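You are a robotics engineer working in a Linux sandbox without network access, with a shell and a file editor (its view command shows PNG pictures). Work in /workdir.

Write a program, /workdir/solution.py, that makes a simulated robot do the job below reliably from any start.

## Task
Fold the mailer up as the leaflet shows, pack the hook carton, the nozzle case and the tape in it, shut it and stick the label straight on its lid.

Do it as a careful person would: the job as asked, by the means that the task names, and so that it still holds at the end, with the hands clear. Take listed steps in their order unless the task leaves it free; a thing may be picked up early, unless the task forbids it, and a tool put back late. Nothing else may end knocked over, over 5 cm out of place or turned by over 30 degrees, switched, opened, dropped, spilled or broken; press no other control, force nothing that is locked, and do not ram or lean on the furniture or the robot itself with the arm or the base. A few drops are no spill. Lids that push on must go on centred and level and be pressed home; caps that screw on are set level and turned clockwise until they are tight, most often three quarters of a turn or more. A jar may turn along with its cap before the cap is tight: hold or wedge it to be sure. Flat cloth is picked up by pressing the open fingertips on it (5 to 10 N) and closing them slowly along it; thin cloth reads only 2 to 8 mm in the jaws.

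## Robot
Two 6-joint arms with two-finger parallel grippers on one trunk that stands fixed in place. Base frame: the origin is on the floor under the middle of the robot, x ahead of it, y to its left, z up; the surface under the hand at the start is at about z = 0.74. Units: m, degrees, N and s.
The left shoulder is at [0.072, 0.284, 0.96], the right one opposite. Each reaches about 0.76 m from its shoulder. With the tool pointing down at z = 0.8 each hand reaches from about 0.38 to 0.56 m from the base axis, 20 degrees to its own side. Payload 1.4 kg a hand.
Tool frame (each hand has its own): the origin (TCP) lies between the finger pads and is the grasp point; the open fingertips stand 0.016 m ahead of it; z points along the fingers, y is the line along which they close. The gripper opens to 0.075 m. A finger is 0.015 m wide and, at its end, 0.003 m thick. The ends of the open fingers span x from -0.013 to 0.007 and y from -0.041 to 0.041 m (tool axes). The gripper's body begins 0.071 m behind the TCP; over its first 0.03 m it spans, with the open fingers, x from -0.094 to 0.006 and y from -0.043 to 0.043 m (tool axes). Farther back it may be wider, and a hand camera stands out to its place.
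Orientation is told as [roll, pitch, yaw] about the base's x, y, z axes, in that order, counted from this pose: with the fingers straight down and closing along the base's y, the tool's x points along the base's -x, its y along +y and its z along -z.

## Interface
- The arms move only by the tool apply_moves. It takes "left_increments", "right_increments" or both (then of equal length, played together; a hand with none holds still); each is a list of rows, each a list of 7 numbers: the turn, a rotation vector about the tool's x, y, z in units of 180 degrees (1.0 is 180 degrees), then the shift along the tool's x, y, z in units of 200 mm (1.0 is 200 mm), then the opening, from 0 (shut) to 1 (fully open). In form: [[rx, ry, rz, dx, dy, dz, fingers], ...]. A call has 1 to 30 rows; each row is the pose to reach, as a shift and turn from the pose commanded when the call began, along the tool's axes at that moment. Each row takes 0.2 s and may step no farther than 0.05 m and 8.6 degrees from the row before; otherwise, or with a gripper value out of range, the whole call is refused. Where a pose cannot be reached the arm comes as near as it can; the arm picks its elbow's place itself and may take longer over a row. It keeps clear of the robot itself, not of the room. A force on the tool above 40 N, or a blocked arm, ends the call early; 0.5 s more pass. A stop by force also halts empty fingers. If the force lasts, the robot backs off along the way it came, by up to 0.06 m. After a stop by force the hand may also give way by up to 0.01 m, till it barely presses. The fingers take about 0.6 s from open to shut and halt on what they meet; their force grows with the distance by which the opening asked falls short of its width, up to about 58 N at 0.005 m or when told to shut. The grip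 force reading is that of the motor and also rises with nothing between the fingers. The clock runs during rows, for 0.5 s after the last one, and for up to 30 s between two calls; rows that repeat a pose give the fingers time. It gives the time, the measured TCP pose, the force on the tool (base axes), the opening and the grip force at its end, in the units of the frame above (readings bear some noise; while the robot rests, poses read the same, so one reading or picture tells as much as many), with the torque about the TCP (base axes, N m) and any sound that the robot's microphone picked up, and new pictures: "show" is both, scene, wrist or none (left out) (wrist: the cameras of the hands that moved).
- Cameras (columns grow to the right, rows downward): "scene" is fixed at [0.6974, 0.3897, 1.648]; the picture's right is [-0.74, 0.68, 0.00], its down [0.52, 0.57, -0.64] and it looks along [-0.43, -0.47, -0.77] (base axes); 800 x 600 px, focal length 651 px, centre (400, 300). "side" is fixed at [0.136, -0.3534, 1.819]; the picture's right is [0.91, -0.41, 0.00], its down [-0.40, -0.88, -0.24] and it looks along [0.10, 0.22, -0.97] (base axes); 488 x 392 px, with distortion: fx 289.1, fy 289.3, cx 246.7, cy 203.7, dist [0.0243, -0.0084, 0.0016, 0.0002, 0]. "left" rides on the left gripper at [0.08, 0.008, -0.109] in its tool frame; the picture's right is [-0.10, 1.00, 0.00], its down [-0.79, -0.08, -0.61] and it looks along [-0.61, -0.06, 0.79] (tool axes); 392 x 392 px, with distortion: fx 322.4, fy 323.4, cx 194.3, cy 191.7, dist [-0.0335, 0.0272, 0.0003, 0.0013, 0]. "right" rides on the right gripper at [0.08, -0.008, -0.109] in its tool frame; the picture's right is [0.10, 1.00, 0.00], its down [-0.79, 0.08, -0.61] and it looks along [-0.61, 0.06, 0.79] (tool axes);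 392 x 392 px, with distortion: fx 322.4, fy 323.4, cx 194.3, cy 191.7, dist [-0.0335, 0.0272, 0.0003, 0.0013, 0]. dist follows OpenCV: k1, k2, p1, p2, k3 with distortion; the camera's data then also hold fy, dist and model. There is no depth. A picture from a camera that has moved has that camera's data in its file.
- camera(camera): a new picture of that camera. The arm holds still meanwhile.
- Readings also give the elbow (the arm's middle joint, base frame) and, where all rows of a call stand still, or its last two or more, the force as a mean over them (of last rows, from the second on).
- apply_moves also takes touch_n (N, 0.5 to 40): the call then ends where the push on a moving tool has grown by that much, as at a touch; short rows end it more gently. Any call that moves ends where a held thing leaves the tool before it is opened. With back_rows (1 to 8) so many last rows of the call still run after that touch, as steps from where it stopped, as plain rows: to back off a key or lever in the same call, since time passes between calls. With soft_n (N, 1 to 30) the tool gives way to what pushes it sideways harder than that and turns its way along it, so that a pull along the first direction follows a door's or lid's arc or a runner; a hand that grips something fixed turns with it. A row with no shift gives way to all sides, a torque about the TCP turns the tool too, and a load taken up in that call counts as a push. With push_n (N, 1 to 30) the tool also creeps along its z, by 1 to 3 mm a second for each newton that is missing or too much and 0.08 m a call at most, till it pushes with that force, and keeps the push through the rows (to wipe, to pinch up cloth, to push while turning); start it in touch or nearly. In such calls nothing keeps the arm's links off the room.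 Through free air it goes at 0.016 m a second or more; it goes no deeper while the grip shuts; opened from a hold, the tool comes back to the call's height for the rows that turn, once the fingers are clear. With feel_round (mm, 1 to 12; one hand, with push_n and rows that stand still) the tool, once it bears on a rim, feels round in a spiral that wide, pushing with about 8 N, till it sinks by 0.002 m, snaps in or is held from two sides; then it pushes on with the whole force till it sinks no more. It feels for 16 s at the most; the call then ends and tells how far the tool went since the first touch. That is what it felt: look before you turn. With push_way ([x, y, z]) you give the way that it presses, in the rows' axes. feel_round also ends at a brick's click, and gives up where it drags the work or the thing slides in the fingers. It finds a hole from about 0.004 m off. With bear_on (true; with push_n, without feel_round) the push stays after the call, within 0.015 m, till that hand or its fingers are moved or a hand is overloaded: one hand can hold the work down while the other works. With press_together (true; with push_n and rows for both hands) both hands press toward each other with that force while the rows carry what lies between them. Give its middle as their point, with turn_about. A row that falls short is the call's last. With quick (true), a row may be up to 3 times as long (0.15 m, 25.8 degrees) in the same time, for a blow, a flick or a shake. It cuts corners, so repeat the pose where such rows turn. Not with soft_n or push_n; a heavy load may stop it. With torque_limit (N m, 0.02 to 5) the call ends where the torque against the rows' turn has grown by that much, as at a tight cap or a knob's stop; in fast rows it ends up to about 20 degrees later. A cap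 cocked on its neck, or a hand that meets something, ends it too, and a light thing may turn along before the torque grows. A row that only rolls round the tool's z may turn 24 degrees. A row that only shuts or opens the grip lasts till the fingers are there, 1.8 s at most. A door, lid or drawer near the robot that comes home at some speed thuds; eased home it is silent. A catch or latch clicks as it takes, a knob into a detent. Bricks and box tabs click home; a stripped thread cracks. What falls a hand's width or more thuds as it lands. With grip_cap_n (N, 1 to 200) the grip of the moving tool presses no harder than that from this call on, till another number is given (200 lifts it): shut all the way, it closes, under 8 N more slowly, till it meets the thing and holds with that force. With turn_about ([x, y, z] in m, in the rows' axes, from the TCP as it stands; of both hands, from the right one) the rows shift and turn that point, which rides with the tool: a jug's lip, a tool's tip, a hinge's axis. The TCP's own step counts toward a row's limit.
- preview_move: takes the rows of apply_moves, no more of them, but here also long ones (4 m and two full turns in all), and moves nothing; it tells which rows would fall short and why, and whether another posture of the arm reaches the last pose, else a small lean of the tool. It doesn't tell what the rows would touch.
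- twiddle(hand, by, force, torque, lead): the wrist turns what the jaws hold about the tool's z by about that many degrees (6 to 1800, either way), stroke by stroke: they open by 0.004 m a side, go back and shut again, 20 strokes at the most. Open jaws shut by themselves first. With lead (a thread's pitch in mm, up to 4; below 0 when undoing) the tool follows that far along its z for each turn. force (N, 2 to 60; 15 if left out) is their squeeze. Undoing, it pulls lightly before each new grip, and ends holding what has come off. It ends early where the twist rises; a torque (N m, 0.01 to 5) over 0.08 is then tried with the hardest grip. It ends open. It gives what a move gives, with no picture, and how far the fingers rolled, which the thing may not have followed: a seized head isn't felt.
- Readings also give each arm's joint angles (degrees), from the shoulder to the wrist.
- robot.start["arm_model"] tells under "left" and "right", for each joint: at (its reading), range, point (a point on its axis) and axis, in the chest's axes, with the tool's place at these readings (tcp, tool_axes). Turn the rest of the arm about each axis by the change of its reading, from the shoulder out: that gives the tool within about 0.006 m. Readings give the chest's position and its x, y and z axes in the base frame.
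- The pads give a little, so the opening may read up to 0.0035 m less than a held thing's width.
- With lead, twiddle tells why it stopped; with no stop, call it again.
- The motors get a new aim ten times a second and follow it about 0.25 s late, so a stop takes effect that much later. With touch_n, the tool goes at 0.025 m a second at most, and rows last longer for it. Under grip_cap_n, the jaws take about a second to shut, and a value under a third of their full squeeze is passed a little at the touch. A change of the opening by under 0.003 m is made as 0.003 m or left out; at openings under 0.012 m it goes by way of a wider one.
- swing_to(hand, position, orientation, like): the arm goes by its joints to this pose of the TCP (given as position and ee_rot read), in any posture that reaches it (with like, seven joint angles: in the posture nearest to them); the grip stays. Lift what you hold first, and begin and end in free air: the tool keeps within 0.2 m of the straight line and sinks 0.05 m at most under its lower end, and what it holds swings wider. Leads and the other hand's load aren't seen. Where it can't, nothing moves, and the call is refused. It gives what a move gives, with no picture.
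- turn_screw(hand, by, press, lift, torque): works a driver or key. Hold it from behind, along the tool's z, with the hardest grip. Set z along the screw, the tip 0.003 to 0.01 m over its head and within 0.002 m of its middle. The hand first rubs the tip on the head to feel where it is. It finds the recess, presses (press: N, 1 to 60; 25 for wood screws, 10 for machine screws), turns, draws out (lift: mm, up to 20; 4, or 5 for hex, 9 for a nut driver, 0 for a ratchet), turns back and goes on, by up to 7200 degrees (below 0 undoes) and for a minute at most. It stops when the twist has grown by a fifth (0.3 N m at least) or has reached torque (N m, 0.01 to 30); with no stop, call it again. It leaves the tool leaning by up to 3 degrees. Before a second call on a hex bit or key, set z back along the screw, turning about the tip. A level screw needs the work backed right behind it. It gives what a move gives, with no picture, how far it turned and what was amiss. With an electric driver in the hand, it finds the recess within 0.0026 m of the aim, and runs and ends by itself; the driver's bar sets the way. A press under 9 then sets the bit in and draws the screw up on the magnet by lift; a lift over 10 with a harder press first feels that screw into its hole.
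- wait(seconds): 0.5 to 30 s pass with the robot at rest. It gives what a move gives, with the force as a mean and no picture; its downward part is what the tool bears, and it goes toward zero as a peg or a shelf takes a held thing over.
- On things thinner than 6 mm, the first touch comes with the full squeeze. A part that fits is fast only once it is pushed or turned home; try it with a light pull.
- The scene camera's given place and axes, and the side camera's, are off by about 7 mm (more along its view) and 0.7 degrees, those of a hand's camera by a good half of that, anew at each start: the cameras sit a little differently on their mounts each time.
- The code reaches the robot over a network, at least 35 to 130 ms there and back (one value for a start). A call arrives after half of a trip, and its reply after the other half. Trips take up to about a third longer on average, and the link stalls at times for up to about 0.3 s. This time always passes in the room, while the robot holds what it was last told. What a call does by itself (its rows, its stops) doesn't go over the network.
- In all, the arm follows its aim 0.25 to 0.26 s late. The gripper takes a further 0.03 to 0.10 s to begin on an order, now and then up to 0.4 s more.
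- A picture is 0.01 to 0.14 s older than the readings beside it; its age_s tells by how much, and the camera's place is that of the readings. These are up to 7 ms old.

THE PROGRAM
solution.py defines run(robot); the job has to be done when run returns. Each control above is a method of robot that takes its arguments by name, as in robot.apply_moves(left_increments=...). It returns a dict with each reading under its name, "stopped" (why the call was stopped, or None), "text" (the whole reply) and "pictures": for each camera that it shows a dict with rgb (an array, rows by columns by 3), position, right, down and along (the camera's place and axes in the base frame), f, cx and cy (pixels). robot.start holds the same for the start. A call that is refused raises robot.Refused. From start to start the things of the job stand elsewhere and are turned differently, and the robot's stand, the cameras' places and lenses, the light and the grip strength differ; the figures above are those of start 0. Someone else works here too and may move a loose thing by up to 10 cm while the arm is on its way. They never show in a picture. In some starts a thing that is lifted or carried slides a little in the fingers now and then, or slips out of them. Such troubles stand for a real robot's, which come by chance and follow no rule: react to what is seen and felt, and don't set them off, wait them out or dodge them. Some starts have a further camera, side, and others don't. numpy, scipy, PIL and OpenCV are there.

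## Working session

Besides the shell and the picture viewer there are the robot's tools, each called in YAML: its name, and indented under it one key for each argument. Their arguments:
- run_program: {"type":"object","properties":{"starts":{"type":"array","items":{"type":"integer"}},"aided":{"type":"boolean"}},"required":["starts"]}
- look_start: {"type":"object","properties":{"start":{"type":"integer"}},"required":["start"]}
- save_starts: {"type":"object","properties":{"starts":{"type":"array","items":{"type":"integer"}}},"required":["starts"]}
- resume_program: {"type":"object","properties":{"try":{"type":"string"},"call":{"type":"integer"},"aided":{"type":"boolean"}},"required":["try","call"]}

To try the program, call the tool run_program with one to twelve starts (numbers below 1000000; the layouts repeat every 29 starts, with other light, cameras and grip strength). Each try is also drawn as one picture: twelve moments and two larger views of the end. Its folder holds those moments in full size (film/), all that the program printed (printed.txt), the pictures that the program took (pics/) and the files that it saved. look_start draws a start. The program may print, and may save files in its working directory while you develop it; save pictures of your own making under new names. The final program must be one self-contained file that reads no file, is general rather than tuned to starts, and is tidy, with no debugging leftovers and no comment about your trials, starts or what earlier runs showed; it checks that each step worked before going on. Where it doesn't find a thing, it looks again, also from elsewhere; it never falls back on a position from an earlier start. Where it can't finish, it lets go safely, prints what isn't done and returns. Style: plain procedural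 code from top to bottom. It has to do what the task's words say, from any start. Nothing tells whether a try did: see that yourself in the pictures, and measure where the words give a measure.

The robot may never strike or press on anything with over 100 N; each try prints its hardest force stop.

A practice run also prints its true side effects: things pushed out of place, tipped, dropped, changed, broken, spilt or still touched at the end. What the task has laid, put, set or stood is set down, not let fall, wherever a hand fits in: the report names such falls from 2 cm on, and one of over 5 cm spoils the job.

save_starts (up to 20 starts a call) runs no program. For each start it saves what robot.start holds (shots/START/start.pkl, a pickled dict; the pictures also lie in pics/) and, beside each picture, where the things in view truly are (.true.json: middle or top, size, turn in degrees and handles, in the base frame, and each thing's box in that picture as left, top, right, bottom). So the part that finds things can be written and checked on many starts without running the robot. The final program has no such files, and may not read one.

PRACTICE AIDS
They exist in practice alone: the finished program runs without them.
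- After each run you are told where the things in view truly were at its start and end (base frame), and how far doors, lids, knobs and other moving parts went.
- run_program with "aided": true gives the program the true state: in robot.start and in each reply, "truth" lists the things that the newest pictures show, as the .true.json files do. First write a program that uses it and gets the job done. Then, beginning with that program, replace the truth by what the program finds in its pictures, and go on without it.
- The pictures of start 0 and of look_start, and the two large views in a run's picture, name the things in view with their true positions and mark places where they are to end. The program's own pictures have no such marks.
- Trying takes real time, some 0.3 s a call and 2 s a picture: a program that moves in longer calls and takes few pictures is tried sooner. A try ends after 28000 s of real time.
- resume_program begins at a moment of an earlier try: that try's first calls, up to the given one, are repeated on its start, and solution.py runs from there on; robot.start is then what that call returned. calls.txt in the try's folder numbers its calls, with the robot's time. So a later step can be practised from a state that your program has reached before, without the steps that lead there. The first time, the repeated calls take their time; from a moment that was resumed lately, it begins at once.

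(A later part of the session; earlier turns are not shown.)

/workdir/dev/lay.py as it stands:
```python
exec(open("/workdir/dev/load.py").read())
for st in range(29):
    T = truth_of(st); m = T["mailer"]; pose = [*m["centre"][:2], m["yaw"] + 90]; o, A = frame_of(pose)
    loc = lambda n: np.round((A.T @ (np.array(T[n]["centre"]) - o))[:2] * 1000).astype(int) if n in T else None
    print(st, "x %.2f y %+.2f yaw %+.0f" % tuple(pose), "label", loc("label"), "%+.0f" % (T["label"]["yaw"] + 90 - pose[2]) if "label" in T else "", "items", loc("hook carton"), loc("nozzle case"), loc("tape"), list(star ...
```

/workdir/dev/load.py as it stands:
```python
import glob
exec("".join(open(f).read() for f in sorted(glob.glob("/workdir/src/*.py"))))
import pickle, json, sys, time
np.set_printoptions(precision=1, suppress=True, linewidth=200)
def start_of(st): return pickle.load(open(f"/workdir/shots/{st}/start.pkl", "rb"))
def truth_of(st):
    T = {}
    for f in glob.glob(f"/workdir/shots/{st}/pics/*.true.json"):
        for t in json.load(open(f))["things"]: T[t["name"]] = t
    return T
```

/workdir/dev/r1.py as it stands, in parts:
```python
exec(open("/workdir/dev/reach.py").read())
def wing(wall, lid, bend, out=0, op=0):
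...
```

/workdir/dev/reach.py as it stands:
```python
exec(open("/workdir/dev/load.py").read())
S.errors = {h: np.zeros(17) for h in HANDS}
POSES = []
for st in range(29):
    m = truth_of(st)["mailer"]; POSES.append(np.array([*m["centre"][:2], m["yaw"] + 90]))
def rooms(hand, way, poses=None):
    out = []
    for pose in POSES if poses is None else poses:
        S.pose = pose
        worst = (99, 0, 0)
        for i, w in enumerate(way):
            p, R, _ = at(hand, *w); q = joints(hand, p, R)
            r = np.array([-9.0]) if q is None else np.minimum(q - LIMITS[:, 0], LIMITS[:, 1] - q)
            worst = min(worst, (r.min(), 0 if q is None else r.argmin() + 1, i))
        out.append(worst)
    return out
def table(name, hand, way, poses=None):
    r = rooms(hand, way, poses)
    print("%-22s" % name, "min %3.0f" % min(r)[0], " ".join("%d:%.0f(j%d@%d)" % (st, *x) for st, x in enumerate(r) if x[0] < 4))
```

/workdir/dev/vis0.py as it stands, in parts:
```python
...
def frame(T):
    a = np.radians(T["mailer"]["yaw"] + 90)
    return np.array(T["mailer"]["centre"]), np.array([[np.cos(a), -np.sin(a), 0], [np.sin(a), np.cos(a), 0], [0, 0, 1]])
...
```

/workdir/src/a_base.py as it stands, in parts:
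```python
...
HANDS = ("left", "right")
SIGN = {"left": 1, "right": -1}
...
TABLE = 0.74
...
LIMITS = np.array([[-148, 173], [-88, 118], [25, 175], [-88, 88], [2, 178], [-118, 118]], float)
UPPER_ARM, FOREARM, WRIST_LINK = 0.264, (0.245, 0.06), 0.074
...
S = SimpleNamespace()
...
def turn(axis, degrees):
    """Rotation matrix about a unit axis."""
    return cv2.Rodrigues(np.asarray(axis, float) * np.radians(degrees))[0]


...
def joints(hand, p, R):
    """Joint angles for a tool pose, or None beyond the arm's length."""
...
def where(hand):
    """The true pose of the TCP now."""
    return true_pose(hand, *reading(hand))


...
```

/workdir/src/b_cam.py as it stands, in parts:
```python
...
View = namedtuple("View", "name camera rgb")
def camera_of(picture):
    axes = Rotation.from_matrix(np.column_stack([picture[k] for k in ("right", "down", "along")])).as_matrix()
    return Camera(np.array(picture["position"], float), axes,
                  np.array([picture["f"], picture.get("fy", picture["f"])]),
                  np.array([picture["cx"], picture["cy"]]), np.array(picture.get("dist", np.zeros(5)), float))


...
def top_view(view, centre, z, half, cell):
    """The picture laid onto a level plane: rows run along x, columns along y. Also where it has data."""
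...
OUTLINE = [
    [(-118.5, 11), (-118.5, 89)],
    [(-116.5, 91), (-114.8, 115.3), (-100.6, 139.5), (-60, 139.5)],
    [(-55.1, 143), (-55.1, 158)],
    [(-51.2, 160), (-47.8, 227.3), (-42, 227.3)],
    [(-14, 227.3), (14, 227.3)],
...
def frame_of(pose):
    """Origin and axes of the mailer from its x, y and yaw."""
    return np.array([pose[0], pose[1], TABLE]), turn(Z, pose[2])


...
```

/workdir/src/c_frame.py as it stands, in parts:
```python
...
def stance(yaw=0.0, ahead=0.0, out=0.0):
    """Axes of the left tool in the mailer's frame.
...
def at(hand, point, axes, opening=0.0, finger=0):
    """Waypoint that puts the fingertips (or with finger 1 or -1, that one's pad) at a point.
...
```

View /workdir/start0/pics/000_scene.png

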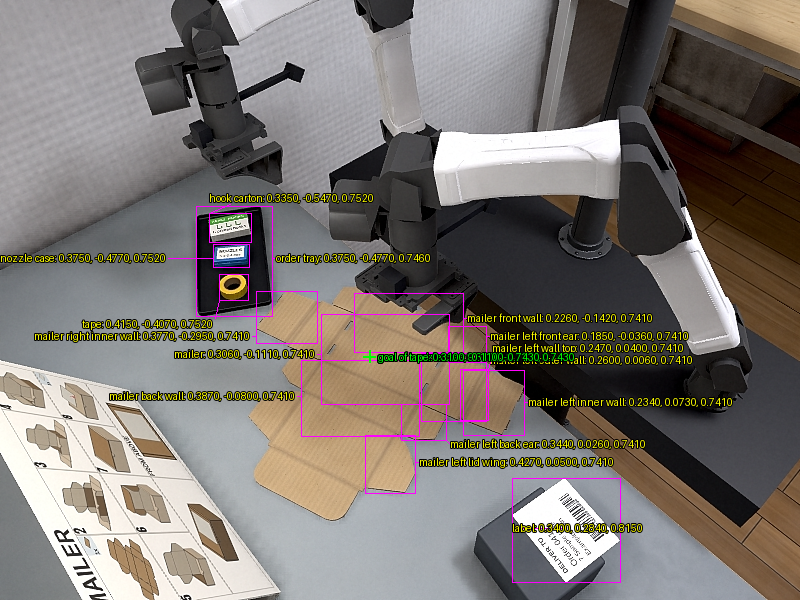

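```bash
cd /workdir && python3 - <<'E'
import json,glob
T={}
for f in glob.glob('shots/28/pics/*.true.json'):
    for t in json.load(open(f))['things']: T[t['name']]=t
for t in T.values(): print({k:v for k,v in t.items() if k!='box'})
E
python3 dev/lay.py; ls runs | tail -12; ls v; python3 dev/show.py 034
```

```text
{'name': 'mailer', 'centre': [0.33, 0.002, 0.741], 'size': [0.186, 0.108, 0.003], 'yaw': -86.0, 'tilt': 0, 'foot_top_z': [0.74, 0.743]}
{'name': 'hook carton', 'centre': [0.574, -0.285, 0.752], 'size': [0.075, 0.048, 0.016], 'yaw': -83.0, 'tilt': 0, 'foot_top_z': [0.744, 0.76]}
{'name': 'mailer inside', 'top': [0.334, 0.002, 0.743], 'size': [0.142, 0.081], 'yaw': -86.0}
{'name': 'nozzle case', 'centre': [0.494, -0.289, 0.752], 'size': [0.062, 0.04, 0.016], 'yaw': -93.0, 'tilt': 0, 'foot_top_z': [0.744, 0.76]}
{'name': 'tape', 'centre': [0.414, -0.293, 0.752], 'size': [0.049, 0.049, 0.016], 'yaw': 93.0, 'tilt': 0, 'foot_top_z': [0.744, 0.76]}
{'name': 'label', 'centre': [0.349, 0.374, 0.815], 'size': [0.1, 0.091, 0.0], 'yaw': -88.0, 'tilt': 0, 'foot_top_z': [0.814, 0.816]}
{'name': 'mailer left outer wall', 'centre': [0.321, 0.127, 0.741], 'moves': 'turns', 'axis': [1.0, 0.07, 0.0], 'pivot': [0.323, 0.095, 0.741], 'now': -0.0, 'shut_open': [90.0, 0.0]}
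{'name': 'mailer left wall top', 'centre': [0.319, 0.163, 0.741], 'moves': 'turns', 'axis': [1.0, 0.07, 0.0], 'pivot': [0.319, 0.16, 0.741], 'now': 0.0, 'shut_open': [90.0, 0.0]}
{'name': 'mailer left back ear', 'centre': [0.407, 0.121, 0.741], 'handles': [[0.402, 0.139, 0.741]], 'moves': 'turns', 'axis': [1.0, 0.07, 0.0], 'pivot': [0.411, 0.097, 0.741], 'now': 0.0, 'shut_open': [90.0, 0.0]}
{'name': 'mailer left front ear', 'centre': [0.237, 0.109, 0.741], 'handles': [[0.24, 0.128, 0.741]], 'moves': 'turns', 'axis': [1.0, 0.07, 0.0], 'pivot': [0.237, 0.085, 0.741], 'now': -0.0, 'shut_open': [90.0, 0.0]}
{'name': 'mailer left inner wall', 'centre': [0.316, 0.198, 0.741], 'handles': [[0.315, 0.222, 0.741]], 'moves': 'turns', 'axis': [1.0, 0.07, 0.0], 'pivot': [0.318, 0.166, 0.741], 'now': 0.0, 'shut_open': [90.0, 0.0]}
{'name': 'mailer back wall', 'centre': [0.416, 0.007, 0.741], 'moves': 'turns', 'axis': [0.07, -1.0, 0.0], 'pivot': [0.384, 0.005, 0.741], 'now': -0.0, 'shut_open': [90.0, 0.0]}
{'name': 'mailer front wall', 'centre': [0.244, -0.004, 0.741], 'moves': 'turns', 'axis': [-0.07, 1.0, 0.0], 'pivot': [0.276, -0.002, 0.741], 'now': 0.0, 'shut_open': [90.0, 0.0]}
{'name': 'mailer left lid wing', 'centre': [0.494, 0.119, 0.741], 'handles': [[0.502, 0.144, 0.741]], 'moves': 'turns', 'axis': [1.0, 0.07, 0.0], 'pivot': [0.494, 0.095, 0.741], 'now': 0.0, 'shut_open': [90.0, 0.0]}
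{'name': 'mailer lid', 'centre': [0.501, 0.013, 0.741], 'moves': 'turns', 'axis': [0.07, -1.0, 0.0], 'pivot': [0.448, 0.01, 0.741], 'now': -0.0, 'shut_open': [90.0, 0.0]}
{'name': 'mailer right outer wall', 'centre': [0.338, -0.124, 0.741], 'moves': 'turns', 'axis': [-1.0, -0.07, 0.0], 'pivot': [0.336, -0.092, 0.741], 'now': -0.0, 'shut_open': [90.0, 0.0]}
0 x 0.31 y -0.11 yaw +21 label [173 357] -29 items [-129 -417] [ -67 -366] [  -4 -315] ['scene', 'right', 'left', 'side']
1 x 0.44 y -0.13 yaw -11 label [-100  434] -16 items [  85 -349] [ 126 -280] [ 168 -212] ['scene', 'right', 'left', 'side']
2 x 0.32 y -0.11 yaw -2 label [ 32 372] -15 items [ 222 -301] [ 149 -335] [  76 -368] ['scene', 'right', 'left', 'side']
3 x 0.38 y +0.00 yaw -3 label [-15 371] -27 items [ 138 -465] [ 126 -386] [ 116 -306] ['scene', 'right', 'left', 'side']
4 x 0.27 y -0.08 yaw -6 label [-26 440] +17 items [ 141 -218] [ 124 -296] [ 106 -373] ['scene', 'right', 'left', 'side']
5 x 0.35 y +0.02 yaw +13 label [ 99 365] -22 items [  23 -316] [ -20 -383] [ -64 -450] ['scene', 'right', 'left', 'side']
6 x 0.32 y +0.00 yaw +19 label [184 326] -45 items [  21 -376] [ -45 -330] [-111 -284] ['scene', 'right', 'left', 'side']
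7 x 0.41 y -0.07 yaw +31 label [231 361] -27 items [ -71 -333] [   3 -364] [  77 -395] ['scene', 'right', 'left', 'side']
8 x 0.37 y -0.13 yaw -18 label [-101  421] +32 items [ 281 -291] [ 205 -263] [ 130 -236] ['scene', 'right', 'left', 'side']
9 x 0.46 y -0.05 yaw +4 label [ 96 415] -6 items [  65 -279] [  78 -358] [  92 -437] ['scene', 'right', 'left', 'side']
10 x 0.43 y -0.18 yaw -11 label [-53 434] +0 items [ 160 -226] [ 237 -245] [ 314 -265] ['scene', 'right', 'left', 'side']
11 x 0.29 y +0.02 yaw -4 label [-16 403] +2 items [ 217 -259] [ 163 -318] [ 110 -378] ['scene', 'right', 'left', 'side']
12 x 0.26 y -0.09 yaw -23 label [-85 382] +48 items [ 118 -251] [ 125 -330] [ 130 -410] ['scene', 'right', 'left', 'side']
13 x 0.36 y -0.14 yaw -15 label [-42 379] +16 items [ 261 -227] [ 187 -260] [ 113 -291] ['scene', 'right', 'left', 'side']
14 x 0.42 y +0.05 yaw +1 label [ 30 380] +2 items [ 143 -418] [ 107 -346] [  70 -275] ['scene', 'right', 'left', 'side']
15 x 0.35 y -0.13 yaw -12 label [  6 397] +9 items [ 153 -229] [ 227 -199] [ 302 -169] ['scene', 'right', 'left', 'side']
16 x 0.47 y +0.00 yaw -5 label [ 35 355] +12 items [  55 -280] [  58 -360] [  61 -440] ['scene', 'right', 'left', 'side']
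17 x 0.38 y +0.09 yaw -6 label [ 22 377] -15 items [   1 -313] [  53 -373] [ 106 -434] ['scene', 'right', 'left', 'side']
18 x 0.36 y +0.04 yaw -5 label [ 52 382] +11 items [  33 -345] [ 111 -332] [ 190 -317] ['scene', 'right', 'left', 'side']
19 x 0.33 y +0.04 yaw +14 label [135 322] -22 items [  86 -365] [   7 -376] [ -72 -387] ['scene', 'right', 'left', 'side']
20 x 0.33 y -0.06 yaw +13 label [ 87 363] -24 items [  34 -354] [ -42 -329] [-117 -304] ['scene', 'right', 'left', 'side']
21 x 0.26 y -0.10 yaw +0 label [ 70 411] -32 items [  30 -317] [ 103 -284] [ 176 -252] ['scene', 'right', 'left', 'side']
22 x 0.43 y +0.07 yaw +5 label [ 15 397] -10 items [ 180 -308] [ 120 -361] [  60 -414] ['scene', 'right', 'left', 'side']
23 x 0.31 y +0.07 yaw +1 label [ 35 336] +18 items [ 126 -394] [ 205 -404] [ 285 -413] ['scene', 'right', 'left', 'side']
24 x 0.35 y -0.05 yaw -20 label [-81 438] -4 items [ 101 -318] [ 175 -287] [ 248 -255] ['scene', 'right', 'left', 'side']
25 x 0.30 y -0.02 yaw -6 label [ 28 401] -1 items [ 112 -446] [  74 -376] [  34 -306] ['scene', 'right', 'left', 'side']
26 x 0.41 y +0.01 yaw -16 label [-55 368] +31 items [  92 -284] [ 161 -324] [ 230 -364] ['scene', 'right', 'left', 'side']
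27 x 0.31 y -0.05 yaw -4 label [ -7 436] -3 items [ 270 -341] [ 232 -270] [ 193 -200] ['scene', 'right', 'left', 'side']
28 x 0.33 y +0.00 yaw +4 label [ 45 370] -2 items [ 223 -303] [ 143 -302] [  63 -300] ['scene', 'right', 'left', 'side']
024_start28
025_start28
026_start28
027_start28
028_start28
029_start28
030_start28
031_start28
032_start28
033_start28
034_start28
035_start28
a.png
cal_006_start28.pkl
cal_006_start3.pkl
m0.png
m1.png
m2.png
[(0, 'cal', 'scene'), (1, 'cal', 'scene'), (2, 'cal', 'side'), (3, 'cal', 'right')]
```

View /workdir/shots/28/pics/000_scene.png

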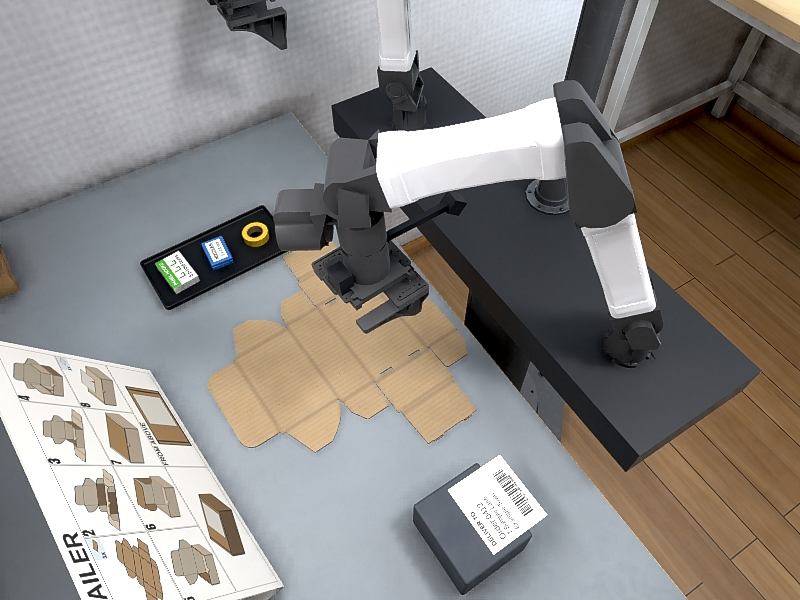

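```bash
cd /workdir && cat > src/d_model.py <<'E'
# ---------------------------------------------------------------- the mailer as hinged panels

def both_sides(half):
    return half + [(u, -v) for u, v in half[::-1]]


# Each panel: the one it hangs on, the way from its crease to its end, how far out that crease lies, and its
# outline in the flat blank (mm). Side panels are given for the left and mirrored.
MIDDLE_PANELS = {
    "front": ("base", (-1, 0), 54, both_sides([(-54, 90), (-118.5, 90), (-118.5, 10), (-113, 8.5), (-109.5, 4)])),
    "back": ("base", (1, 0), 54, both_sides([(54, 90), (118.5, 90)])),
    "lid": ("back", (1, 0), 118.5, both_sides([(118.5, 82.5), (223, 82.5)])),
    "flap": ("lid", (1, 0), 223, both_sides([(223, 77.5), (263, 77.5), (272.6, 74.4), (279.5, 67.4), (282.8, 58)]))}
SIDE_PANELS = {
    "front ear": ("front", 90, [(-116.5, 90), (-114.8, 115.3), (-100.6, 139.5), (-60, 139.5), (-56, 90)]),
    "back ear": ("back", 90, [(56, 90), (60, 139.5), (100.6, 139.5), (114.8, 115.3), (116.5, 90)]),
    "wing": ("lid", 82.5, [(120, 82.5), (127.4, 102.8), (135.4, 113.6), (148.6, 126.4), (165.3, 138), (196.8, 138),
                           (217, 82.5)]),
    "outer": ("base", 93.3, [(-55.1, 93.3), (-55.1, 158.4), (55.1, 158.4), (55.1, 93.3)]),
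    "top": ("outer", 158.4, [(-51.2, 158.4), (-51.2, 165.1), (51.2, 165.1), (51.2, 158.4)]),
    "inner": ("top", 165.1, [(-51, 165.1), (-47.8, 227.3), (47.8, 227.3), (51, 165.1)])}
PANELS = {"base": (None, None, 0, both_sides([(-54, 93.3), (54, 93.3)])), **MIDDLE_PANELS}
for _hand in HANDS:
    for _name, (_parent, _crease, _outline) in SIDE_PANELS.items():
        PANELS[_hand + " " + _name] = (_parent if _parent in PANELS else _hand + " " + _parent, (0, SIGN[_hand]),
                                       _crease, [(u, v * SIGN[_hand]) for u, v in _outline[::SIGN[_hand]]])


def placings(folds):
    """For each panel the turn and shift (mm) that take it from the flat blank to its place in the mailer's frame."""
    placed = {"base": (np.eye(3), np.zeros(3))}
    for name, (parent, way, crease, _) in list(PANELS.items())[1:]:
        R, p = placed[parent]
        hinge = np.array([way[0] * crease, way[1] * crease, 1.5])
        fold = turn([way[1], -way[0], 0], folds.get(name, 0))
        placed[name] = R @ fold, p + R @ (hinge - fold @ hinge)
    return placed
E
cat > dev/geo.py <<'E'
exec(open("/workdir/dev/reach.py").read())
def grid(*r): return np.stack(np.meshgrid(*[np.linspace(a, b, max(2, int(abs(b - a) / s) + 1)) for a, b, s in r], indexing="ij"), -1).reshape(-1, 3)
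def shell(*r):
    g = grid(*r); lo, hi = g.min(0), g.max(0)
    return g[((g == lo) | (g == hi)).any(1)]
_house = shell((-94, 6, 7), (-43, 43, 7), (-101, -71, 7))
_cyl = np.array([[-44 + 31 * np.cos(a), 31 * np.sin(a), z] for a in np.arange(0, 6.28, 0.3) for z in np.arange(-200, -100, 8)])
_cam = shell((-21, 21, 7), (-21, 21, 7), (-25, 3, 7)) @ turn(Y, -37.5).T + [80, 0, -109]
_brk = shell((0, 75, 8), (-10, 10, 10), (-130, -118, 12))
_ball = np.array([[np.cos(a) * np.cos(b), np.sin(a) * np.cos(b), np.sin(b)] for a in np.arange(0, 6.28, 0.35) for b in np.arange(-1.4, 1.5, 0.35)])
def finger_pts(op, start=0):
    P = []
    for d in np.arange(start, 87, 3.0):
        x0 = max(-7 - d * 0.84, -62); t = 3 + d * 0.19
        for x in np.linspace(x0, 7, max(2, int((7 - x0) / 4))):
            for s in (1, -1): P += [[x, s * op / 2, 16 - d], [x, s * (op / 2 + t), 16 - d]]
    return np.array(P)
_F = {}
def hand_parts(hand, w):
    """points in the mailer frame (mm)"""
    p, R, op = at(hand, *w); o, A = frame_of(S.pose)
    k = round(op * 1000)
    if k not in _F: _F[k] = finger_pts(k)
    f = lambda P: (P @ R.T + (p - o) * 1000) @ A
    parts = dict(finger=f(_F[k]), house=f(_house), cyl=f(_cyl), cam=f(np.vstack([_cam, _brk])))
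    q = joints(hand, p, R)
    if q is not None:
        s = SIGN[hand]; Rq = turn(Z, -s * q[0]); pp = np.array([0.06, 0.3 * s, 0.96]) + 0.02 * Rq[:, 0]
        Rq = Rq @ turn(Y, q[1]); el = pp + UPPER_ARM * Rq[:, 2]; Rq = Rq @ turn(Y, q[2]); j4 = el + Rq @ [-FOREARM[1], 0, FOREARM[0]]
        Rq = Rq @ turn(Y, q[3]); j5 = j4 + WRIST_LINK * Rq[:, 2]
        C = [j5 + Rq[:, 0] * t for t in (-0.05, -0.025, 0, 0.02)] + [j4, (j4 + j5) / 2] + [el + (j4 - el) * t for t in np.arange(0.3, 1, 0.12)]
        parts["arm"] = (np.vstack([c * 1000 + _ball * 38 for c in C]) - o * 1000) @ A
    return parts, q
def panel_dist(P, name, placed):
    R, p = placed[name]; L = (P - p) @ R; poly = np.array(PANELS[name][3], float)
    dz = np.abs(L[:, 2] - 1.5) - 1.5
    a = poly; b = np.roll(poly, -1, 0); d = b - a
    t = np.clip(((L[:, None, :2] - a) * d).sum(-1) / (d * d).sum(-1), 0, 1)
    e = np.linalg.norm(L[:, None, :2] - a - t[..., None] * d, axis=-1).min(1)
    y = L[:, 1:2]; cross = ((a[:, 1] > y) != (b[:, 1] > y)) & (L[:, :1] < a[:, 0] + (y - a[:, 1]) * d[:, 0] / np.where(d[:, 1] == 0, 1e-9, d[:, 1]))
    e = np.where(cross.sum(1) % 2 == 1, 0, e)
    return np.hypot(e, np.maximum(dz, 0)).min()
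def clear(hand, w, folds, skip=()):
    """sorted list of (clearance, part, against)"""
    parts, q = hand_parts(hand, w); placed = placings(folds); o, A = frame_of(S.pose); out = []
    for k, P in parts.items():
        if k != "finger": out.append((P[:, 2].min() - 20, k, "table+20"))
        W = P @ A.T + o * 1000
        out.append((np.hypot(np.maximum(W[:, 0] - 140, 0), np.maximum(np.abs(W[:, 2] - 895) - 25, 0)).min() - 10, k, "body"))
        for n in PANELS:
            if k == "finger" and n.replace(hand + " ", "") in skip: continue
            R, p = placed[n]; c = R @ np.r_[np.mean(PANELS[n][3], 0), 0] + p
            Q = P[np.linalg.norm(P - c, axis=1) < 150]
            if len(Q): out.append((panel_dist(Q, n, placed), k, n))
    return sorted(out), q
def qroom(q): return (-9, 0) if q is None else min(zip(np.minimum(q - LIMITS[:, 0], LIMITS[:, 1] - q), range(1, 7)))
def check(tag, hand, w, folds, skip=()):
    c, q = clear(hand, w, folds, skip)
    print("%-10s" % tag, "room %3.0f j%d" % qroom(q), None if q is None else q.round(), "; ".join("%.0f %s/%s" % x for x in c[:3]))
def draw(items, name="a", size=380, views=((0, 0), (90, 0), (0, 90))):
    """items: list of (folds, {hand: waypoint}); orthographic views (azimuth, elevation)"""
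    rows = []
    for az, el in views:
        V = turn(X, el) @ np.array([[0, -1, 0], [0, 0, -1], [1, 0, 0]]) @ turn(Z, az); row = []
        for folds, hands in items:
            im = np.full((size, size, 3), 255, np.uint8); k = size / 520
            px = lambda P: np.int32(((np.atleast_2d(P) - [20, 0, 110]) @ V.T)[:, :2] * k + size / 2)
            for h, w in hands.items():
                for part, P in hand_parts(h, w)[0].items():
                    col = dict(finger=(0, 0, 220), house=(90, 90, 90), cyl=(150, 150, 150), cam=(220, 0, 0), arm=(190, 210, 190))[part]
                    for x, y in px(P):
                        if 0 <= x < size and 0 <= y < size: im[y, x] = col
            for n, (R, p) in placings(folds).items():
                poly = np.array(PANELS[n][3], float); cv2.polylines(im, [px(np.c_[poly, np.full(len(poly), 1.5)] @ R.T + p)], True, (30, 110, 170), 1)
            row.append(im)
        rows.append(np.hstack(row))
    cv2.imwrite(f"/workdir/v/{name}.png", np.vstack(rows))
def grip(panel, folds, uv, alpha, flip=False, op=0):
    """pinch a (left) panel at flat point uv; alpha = direction of the tool's back in the flat blank, from +v toward +u"""
    R, p = placings(folds)[panel]
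    back = R @ [np.sin(np.radians(alpha)), np.cos(np.radians(alpha)), 0]; y = R[:, 2] * (-1 if flip else 1)
    z = -back
    return R @ np.r_[uv, 1.5] + p, np.column_stack([np.cross(y, z), y, z]), op
E
cat > dev/p1.py <<'E'
exec(open("/workdir/dev/geo.py").read())
S.pose = np.array([0.35, -0.02, 0.0])
F = lambda th, b: {"back": th, "left back ear": b, "right back ear": b}
print(grip("left back ear", F(0, 43), (97, 105), 0, True)[1], stance(0, 0, 47))
for alpha in (0, 15, 25, 35):
    print("alpha", alpha)
    for th in (0, 25, 50, 75, 100, 120, 140):
        best = []
        for b in range(-60, 91, 10):
            w = grip("left back ear", F(th, b), (95, 108), alpha, True)
            c, q = clear("right", w, F(th, b), ("back ear", "back"))
            if qroom(q)[0] > 0 and c[0][0] > 3: best.append("%d(%.0f,%.0f)" % (b, qroom(q)[0], c[0][0]))
        print("  th", th, *best)
E
time python3 dev/p1.py
```

```text
[[-1.  -0.  -0. ]
 [ 0.   0.7 -0.7]
 [ 0.  -0.7 -0.7]] [[-1.   0.   0. ]
 [ 0.   0.7 -0.7]
 [ 0.  -0.7 -0.7]]
alpha 0
  th 0 40(38,16) 50(48,25) 60(53,26) 70(48,26) 80(42,25) 90(34,24)
  th 25 40(41,19) 50(53,25) 60(53,26) 70(55,26) 80(59,25) 90(65,24)
  th 50 60(27,4) 70(28,13) 80(31,19) 90(37,22)
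  th 75
  th 100
  th 120
  th 140
alpha 15
  th 0 50(23,13) 60(22,22) 70(19,24) 80(13,23) 90(3,22)
  th 25 30(31,15) 40(41,18) 50(51,21) 60(62,22) 70(61,24) 80(56,23) 90(49,22)
  th 50 40(45,16) 50(43,21) 60(41,22) 70(42,24) 80(45,23) 90(51,22)
  th 75
  th 100
  th 120
  th 140
alpha 25
  th 0
  th 25 30(32,8) 40(41,12) 50(45,16) 60(45,18) 70(44,20) 80(40,21) 90(34,20)
  th 50 30(38,8) 40(47,12) 50(55,16) 60(53,18) 70(54,20) 80(57,21) 90(62,20)
  th 75 40(31,4) 50(27,10) 60(25,16) 70(25,19) 80(28,21) 90(33,20)
  th 100
  th 120
  th 140
alpha 35
  th 0
  th 25 30(10,3) 40(19,7) 50(24,11) 60(26,13) 70(25,16) 80(22,17) 90(17,17)
  th 50 30(43,3) 40(51,7) 50(59,11) 60(66,13) 70(66,16) 80(63,17) 90(57,17)
  th 75 30(45,3) 40(40,7) 50(36,11) 60(35,13) 70(35,16) 80(38,17) 90(42,17)
  th 100
  th 120
  th 140 -30(2,3)
real	0m4.414s
user	0m4.451s
sys	0m0.049s
```

```bash
cd /workdir && cat > dev/p1.py <<'E'
exec(open("/workdir/dev/geo.py").read())
S.pose = np.array([0.37, -0.02, 0.0])
for wing, flip in ((0, True), (0, False), (90, True)):
  F = lambda th, b: {"back": th, "left back ear": b, "right back ear": b, "right wing": wing}
  for alpha in (15, 25, 35, 45, 55):
    print("wing", wing, "flip", flip, "alpha", alpha)
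    for th in (25, 50, 75, 100, 120, 140):
        best = []
        for b in range(-60, 91, 10):
            w = grip("left back ear", F(th, b), (98, 112), alpha, flip)
            c, q = clear("right", w, F(th, b), ("back ear", "back"))
            best.append((min(qroom(q)[0], c[0][0]), b, qroom(q), c[0]))
        ok = [x[1] for x in best if x[0] > 2]
        _, b, r, c = max(best)
        print("  th", th, (min(ok), max(ok)) if ok else "-", "best b", b, "room %.0f j%d" % r, "%.0f %s/%s" % c)
E
time python3 dev/p1.py
```

```text
wing 0 flip True alpha 15
  th 25 (20, 90) best b 70 room 57 j4 25 finger/right wing
  th 50 (30, 90) best b 70 room 47 j3 25 finger/right wing
  th 75 - best b 90 room 29 j3 -1 cam/table+20
  th 100 - best b -60 room -9 j0 -23 cam/table+20
  th 120 - best b -20 room -21 j6 -24 cam/table+20
  th 140 - best b -20 room -20 j6 -6 cam/table+20
wing 0 flip True alpha 25
  th 25 (20, 90) best b 80 room 35 j4 23 finger/lid
  th 50 (20, 90) best b 80 room 62 j3 23 finger/lid
  th 75 (40, 90) best b 80 room 32 j3 23 finger/lid
  th 100 - best b -60 room -9 j0 7 cam/table+20
  th 120 - best b -20 room -2 j6 3 cam/table+20
  th 140 - best b -20 room -1 j6 3 finger/right wing
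wing 0 flip True alpha 35
  th 25 (40, 90) best b 70 room 19 j4 19 finger/right wing
  th 50 (10, 90) best b 80 room 60 j4 20 finger/right wing
  th 75 (10, 90) best b 80 room 41 j3 20 finger/right wing
  th 100 (-10, -10) best b -10 room 23 j6 2 finger/right wing
  th 120 (-10, -10) best b -10 room 24 j6 2 finger/right wing
  th 140 (-10, -10) best b -10 room 20 j3 2 finger/right wing
wing 0 flip True alpha 45
  th 25 - best b 90 room -9 j0 16 house/flap
  th 50 (40, 90) best b 80 room 43 j4 16 finger/right wing
  th 75 (40, 90) best b 80 room 52 j3 16 finger/right wing
  th 100 (40, 90) best b 60 room 22 j3 8 cam/table+20
  th 120 - best b 10 room 22 j3 0 house/right wing
  th 140 - best b -40 room 0 j6 3 finger/right wing
wing 0 flip True alpha 55
  th 25 - best b 90 room -9 j0 0 house/flap
  th 50 - best b 90 room 23 j4 0 house/flap
  th 75 - best b 90 room 63 j4 0 house/flap
  th 100 - best b 90 room 37 j3 0 house/flap
  th 120 - best b 30 room 18 j3 0 finger/right wing
  th 140 - best b 0 room 13 j4 0 finger/right wing
wing 0 flip False alpha 15
  th 25 - best b 20 room -24 j6 -25 house/table+20
  th 50 - best b 90 room -28 j6 24 finger/lid
  th 75 - best b 90 room -33 j6 -8 house/table+20
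  th 100 - best b -60 room -9 j0 -27 house/table+20
  th 120 - best b -60 room -9 j0 6 house/table+20
  th 140 (-60, -40) best b -60 room 22 j4 26 finger/right wing
wing 0 flip False alpha 25
  th 25 - best b 20 room -12 j6 -13 house/table+20
  th 50 - best b 20 room -12 j6 -17 house/table+20
  th 75 - best b 20 room -12 j6 -21 house/table+20
  th 100 - best b -50 room -9 j0 -9 house/table+20
  th 120 (-50, -40) best b -50 room 12 j4 18 house/table+20
  th 140 (-60, -30) best b -60 room 38 j4 25 finger/right wing
wing 0 flip False alpha 35
  th 25 - best b 20 room -5 j6 -2 house/table+20
  th 50 - best b 20 room -6 j6 1 house/table+20
  th 75 - best b 20 room -6 j6 0 house/table+20
  th 100 (-40, -30) best b -40 room 5 j4 9 house/table+20
  th 120 (-60, -30) best b -50 room 28 j4 25 finger/right wing
  th 140 (-60, -30) best b -60 room 52 j4 25 finger/right wing
wing 0 flip False alpha 45
  th 25 - best b 20 room -13 j4 8 house/table+20
  th 50 - best b 10 room 12 j6 1 house/table+20
  th 75 (0, 10) best b 10 room 12 j6 15 house/table+20
  th 100 (-50, 10) best b -30 room 32 j4 20 finger/right wing
  th 120 (-60, -10) best b -60 room 32 j4 24 finger/right wing
  th 140 (-60, -20) best b -60 room 63 j3 24 finger/right wing
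wing 0 flip False alpha 55
  th 25 - best b 20 room -9 j0 12 finger/right wing
  th 50 (10, 10) best b 10 room 7 j4 12 finger/right wing
  th 75 (-20, 10) best b -10 room 24 j4 12 finger/right wing
  th 100 (-60, 10) best b -40 room 30 j4 15 cam/flap
  th 120 (-60, 0) best b -40 room 63 j6 15 cam/flap
  th 140 (-60, -10) best b -40 room 40 j3 15 cam/flap
wing 90 flip True alpha 15
  th 25 (20, 90) best b 40 room 41 j5 27 finger/right wing
  th 50 (30, 90) best b 50 room 48 j3 24 finger/right wing
  th 75 - best b 90 room 29 j3 -1 cam/table+20
  th 100 - best b -60 room -9 j0 -23 cam/table+20
  th 120 - best b -20 room -21 j6 -24 cam/table+20
  th 140 - best b -20 room -20 j6 -6 cam/table+20
wing 90 flip True alpha 25
  th 25 (20, 70) best b 30 room 25 j4 26 house/table+20
  th 50 (20, 70) best b 30 room 37 j5 25 cam/table+20
  th 75 (40, 70) best b 60 room 29 j3 16 finger/right wing
  th 100 - best b -60 room -9 j0 7 cam/table+20
  th 120 - best b -20 room -2 j6 3 cam/table+20
  th 140 - best b -20 room -1 j6 12 cam/table+20
wing 90 flip True alpha 35
  th 25 (40, 70) best b 50 room 17 j4 17 finger/right wing
  th 50 (10, 70) best b 20 room 35 j4 25 finger/right wing
  th 75 (0, 70) best b 30 room 47 j5 23 finger/right wing
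  th 100 (-20, 0) best b -10 room 23 j6 11 cam/table+20
  th 120 (-20, -10) best b -10 room 24 j6 11 cam/table+20
  th 140 (-20, -10) best b -20 room 11 j6 27 finger/right wing
wing 90 flip True alpha 45
  th 25 - best b 90 room -9 j0 0 finger/right wing
  th 50 (10, 60) best b 20 room 20 j4 22 finger/right wing
  th 75 (-20, 60) best b 0 room 37 j4 24 finger/right wing
  th 100 (-30, 60) best b 0 room 44 j6 24 finger/right wing
  th 120 (-30, 10) best b -10 room 31 j6 24 finger/right wing
  th 140 (-30, -10) best b -20 room 19 j6 24 house/lid
wing 90 flip True alpha 55
  th 25 - best b 90 room -9 j0 0 finger/right wing
  th 50 (20, 30) best b 20 room 5 j4 3 house/lid
  th 75 (-20, 30) best b 20 room 52 j4 3 house/lid
  th 100 (-30, 30) best b -20 room 23 j6 3 house/lid
  th 120 (-30, 20) best b 20 room 20 j3 3 house/lid
  th 140 (-30, 0) best b -20 room 19 j3 3 house/lid
real	0m12.955s
user	0m13.129s
sys	0m0.032s
```

```bash
cd /workdir && cat > dev/maps.py <<'E'
exec(open("/workdir/dev/load.py").read())
ims = []
for st in range(29):
    s = start_of(st); acc = []
    for n in ("scene", "side"):
        p = s["pictures"][n]; v = View(n, camera_of(p), p["rgb"])
        rgb, seen = top_view(v, (0.45, 0.0), TABLE, 0.6, 0.004); acc.append((rgb, seen))
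    im = np.where(acc[1][1][..., None], acc[1][0], acc[0][0] * acc[0][1][..., None])
    im = np.ascontiguousarray(np.uint8(im)[::-1, ::-1, ::-1])[35:235]
    px = lambda x, y: (int(150 - y / 0.004), int(150 - (x - 0.45) / 0.004) - 35)
    side = np.array([c for l in OUTLINE for c in l]) / 1000; side = side[side[:, 0] < 0.12]
    sh = np.vstack([side, side[::-1] * [1, -1]]) + [0.38, 0]
    cv2.polylines(im, [np.int32([px(*q) for q in sh])], True, (0, 0, 255), 1)
    cv2.putText(im, str(st), (3, 16), 0, 0.6, (0, 255, 0), 2); ims.append(im)
ims.append(ims[0] * 0)
cv2.imwrite("v/a.png", np.vstack([np.hstack(ims[i:i + 5]) for i in range(0, 30, 5)]))
E
python3 dev/maps.py
```

```text
(no output)
```

View /workdir/v/a.png

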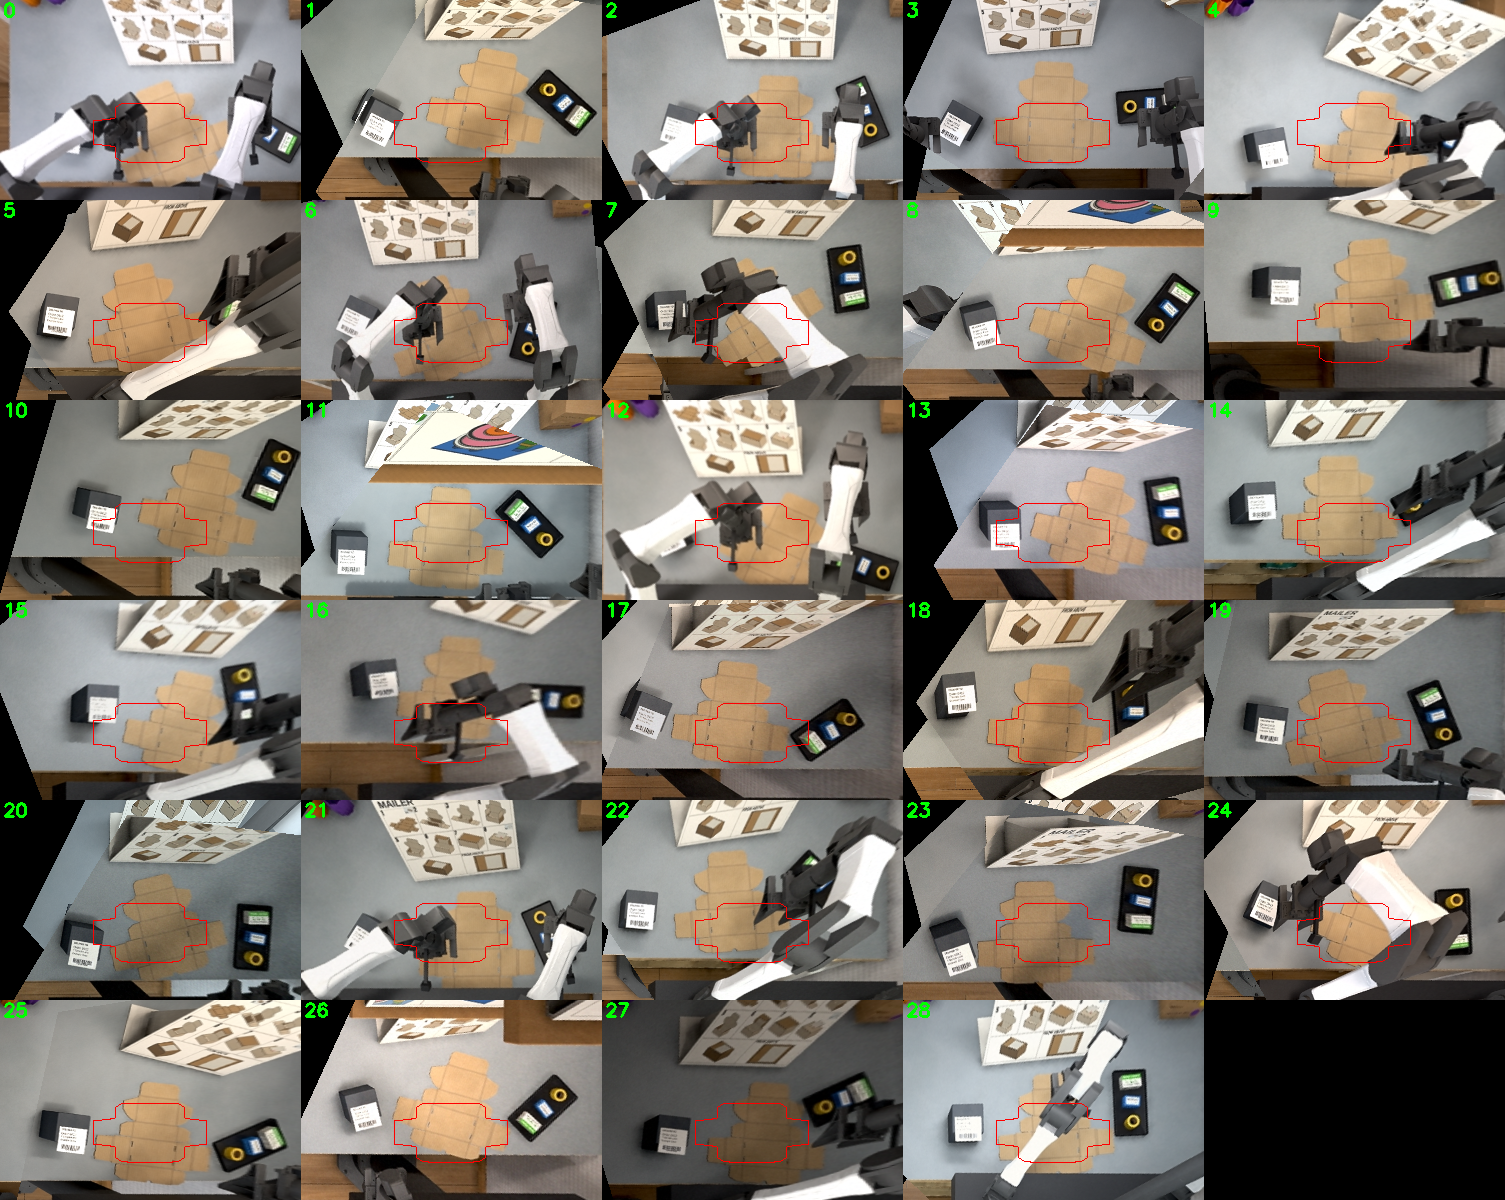

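```bash
cd /workdir && cat >> dev/geo.py <<'E'
def worst(tag, hand, way, poses, skip=()):
    """way: list of (folds, waypoint); prints the worst room over poses and the worst clearances"""
    for i, (folds, w) in enumerate(way):
        rs = []; cs = []
        for pose in poses:
            S.pose = np.array(pose, float); c, q = clear(hand, w, folds, skip); rs.append((*qroom(q), pose)); cs += c[:4]
        seen = {}
        for c in sorted(cs): seen.setdefault(c[1:], c)
        print("%-8s %d" % (tag, i), "room %3.0f j%d %s" % min(rs), "|", "; ".join("%.0f %s/%s" % x for x in list(seen.values())[:3]))
WORK = [(0.38, 0, 0), (0.38, -0.11, 0), (0.38, 0.07, 0), (0.42, -0.1, 0), (0.42, 0.06, 0)]
def up(w, dz): return (np.asarray(w[0]) + [0, 0, dz], *w[1:])
E
cat > dev/p1.py <<'E'
exec(open("/workdir/dev/geo.py").read())
F = lambda th, b: {"back": th, "left back ear": b, "right back ear": b}
for alpha in (-10, 0, 10, 20):
    table("ph1 a%d" % alpha, "right", [grip("left back ear", F(0, 50), (92, 105), alpha, True, 34)])
for ahead in (0, 10, 20): 
    table("lift %d" % ahead, "right", [((80, 145, 0), stance(0, ahead, 8), 55, 1), ((80, 115, 40), stance(0, ahead, 8), 55, 1)])
for alpha, lift in ((0, 55), (15, 25)):
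  for b in (30, 50):
    S.pose = np.array([0.4, 0, 0.])
    w = up(grip("left back ear", F(85, b), (92, 105), alpha, True), lift)
    for pose in WORK: 
        S.pose = np.array(pose, float); check("a%d b%d" % (alpha, b), "right", w, {})
for alpha in (40, 48):
    worst("ph2 %d" % alpha, "left", [(F(th, b), grip("left back ear", F(th, b), (88, 108), alpha, False, op)) for th, b, op in ((80, 0, 50), (90, 0, 0), (105, -10, 0), (120, -20, 0), (142, -25, 0))], WORK, ("back ear", "back"))
E
time python3 dev/p1.py
```

```text
ph1 a-10               min  -9 7:-9(j0@0)
ph1 a0                 min  -9 7:-9(j0@0) 9:-9(j0@0) 22:-9(j0@0)
ph1 a10                min  -9 5:-9(j0@0) 7:-9(j0@0) 9:-9(j0@0) 14:-9(j0@0) 16:-9(j0@0) 22:-9(j0@0)
ph1 a20                min  -9 0:-9(j0@0) 1:-9(j0@0) 3:-6(j3@0) 5:-9(j0@0) 6:-9(j0@0) 7:-9(j0@0) 9:-9(j0@0) 10:-9(j0@0) 14:-9(j0@0) 16:-9(j0@0) 19:-9(j0@0) 20:-9(j0@0) 22:-9(j0@0)
lift 0                 min  -9 7:-9(j0@0) 9:-9(j0@0) 14:-9(j0@1) 16:-9(j0@0) 22:-9(j0@0)
lift 10                min  -9 22:-9(j0@1)
lift 20                min  19 
a0 b30     room -11 j4 [  8.  46. 147. -99.  38.   1.] -32 cam/table+20; 0 cam/right inner; 23 cam/right top
a0 b30     room  -3 j4 [-14.  44. 146. -91.  16.  -4.] -32 cam/table+20; 0 cam/right inner; 23 cam/right top
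a0 b30     room  -8 j4 [ 21.  46. 143. -96.  51.   2.] -32 cam/table+20; 0 cam/right inner; 23 cam/right top
a0 b30     room   2 j4 [-11.  46. 137. -86.  19.  -3.] -32 cam/table+20; 0 cam/right inner; 23 cam/right top
a0 b30     room  -1 j4 [ 17.  47. 135. -89.  47.   2.] -32 cam/table+20; 0 cam/right inner; 23 cam/right top
a0 b50     room -20 j4 [  20.   45.  157. -108.   70.    2.] -28 cam/table+20; 0 cam/right inner; 6 cam/right top
a0 b50     room -21 j4 [  -7.   45.  160. -109.   43.   -1.] -28 cam/table+20; 0 cam/right inner; 6 cam/right top
a0 b50     room -12 j4 [  34.   44.  150. -100.   84.    3.] -28 cam/table+20; 0 cam/right inner; 6 cam/right top
a0 b50     room -12 j4 [  -4.   44.  151. -100.   46.   -0.] -28 cam/table+20; 0 cam/right inner; 6 cam/right top
a0 b50     room  -6 j4 [ 28.  45. 143. -94.  78.   2.] -28 cam/table+20; 0 cam/right inner; 6 cam/right top
a15 b30    room  26 j4 [ 10.  34. 144. -62.  42. -16.] -23 cam/table+20; 0 cam/right inner; 41 cam/right top
a15 b30    room  23 j5 [-11.  30. 141. -36.  25. -38.] -23 cam/table+20; 0 cam/right inner; 41 cam/right top
a15 b30    room  23 j4 [ 23.  37. 140. -65.  54.  -9.] -23 cam/table+20; 0 cam/right inner; 41 cam/right top
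a15 b30    room  25 j5 [ -8.  35. 132. -36.  27. -33.] -23 cam/table+20; 0 cam/right inner; 41 cam/right top
a15 b30    room  30 j4 [ 19.  40. 131. -58.  50. -11.] -23 cam/table+20; 0 cam/right inner; 41 cam/right top
a15 b50    room  11 j4 [ 21.  33. 153. -77.  71.  -3.] -19 cam/table+20; 5 cam/right inner; 20 cam/right top
a15 b50    room  16 j4 [ -4.  30. 157. -72.  48. -14.] -19 cam/table+20; 5 cam/right inner; 20 cam/right top
a15 b50    room  16 j4 [ 34.  35. 146. -72.  83.   1.] -19 cam/table+20; 5 cam/right inner; 20 cam/right top
a15 b50    room  22 j4 [ -1.  33. 148. -66.  51. -13.] -19 cam/table+20; 5 cam/right inner; 20 cam/right top
a15 b50    room  21 j4 [ 28.  37. 139. -67.  78.  -1.] -19 cam/table+20; 5 cam/right inner; 20 cam/right top
ph2 40   0 room  -1 j6 (0.38, -0.11, 0) | -8 house/table+20; 19 house/left inner; 30 cam/left wing
ph2 40   1 room  -1 j6 (0.38, -0.11, 0) | -1 house/table+20; 18 house/left inner; 26 finger/left wing
ph2 40   2 room  15 j6 (0.38, -0.11, 0) | -6 house/table+20; 17 house/left inner; 26 finger/left wing
ph2 40   3 room  30 j6 (0.38, -0.11, 0) | 2 house/table+20; 24 house/left inner; 26 finger/left outer
ph2 40   4 room  38 j6 (0.38, -0.11, 0) | 10 house/table+20; 21 finger/left outer; 27 finger/left wing
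ph2 48   0 room   1 j6 (0.38, -0.11, 0) | 9 house/table+20; 25 cam/left wing; 25 house/left wing
ph2 48   1 room   0 j6 (0.38, -0.11, 0) | 17 house/table+20; 20 finger/left wing; 25 cam/left wing
ph2 48   2 room  14 j6 (0.38, -0.11, 0) | 12 house/table+20; 21 finger/left wing; 25 cam/left wing
ph2 48   3 room  27 j6 (0.38, -0.11, 0) | 17 house/table+20; 21 finger/left wing; 25 cam/left wing
ph2 48   4 room  35 j6 (0.38, -0.11, 0) | 21 house/table+20; 22 finger/left wing; 22 finger/left outer
real	0m1.056s
user	0m1.161s
sys	0m0.055s
```

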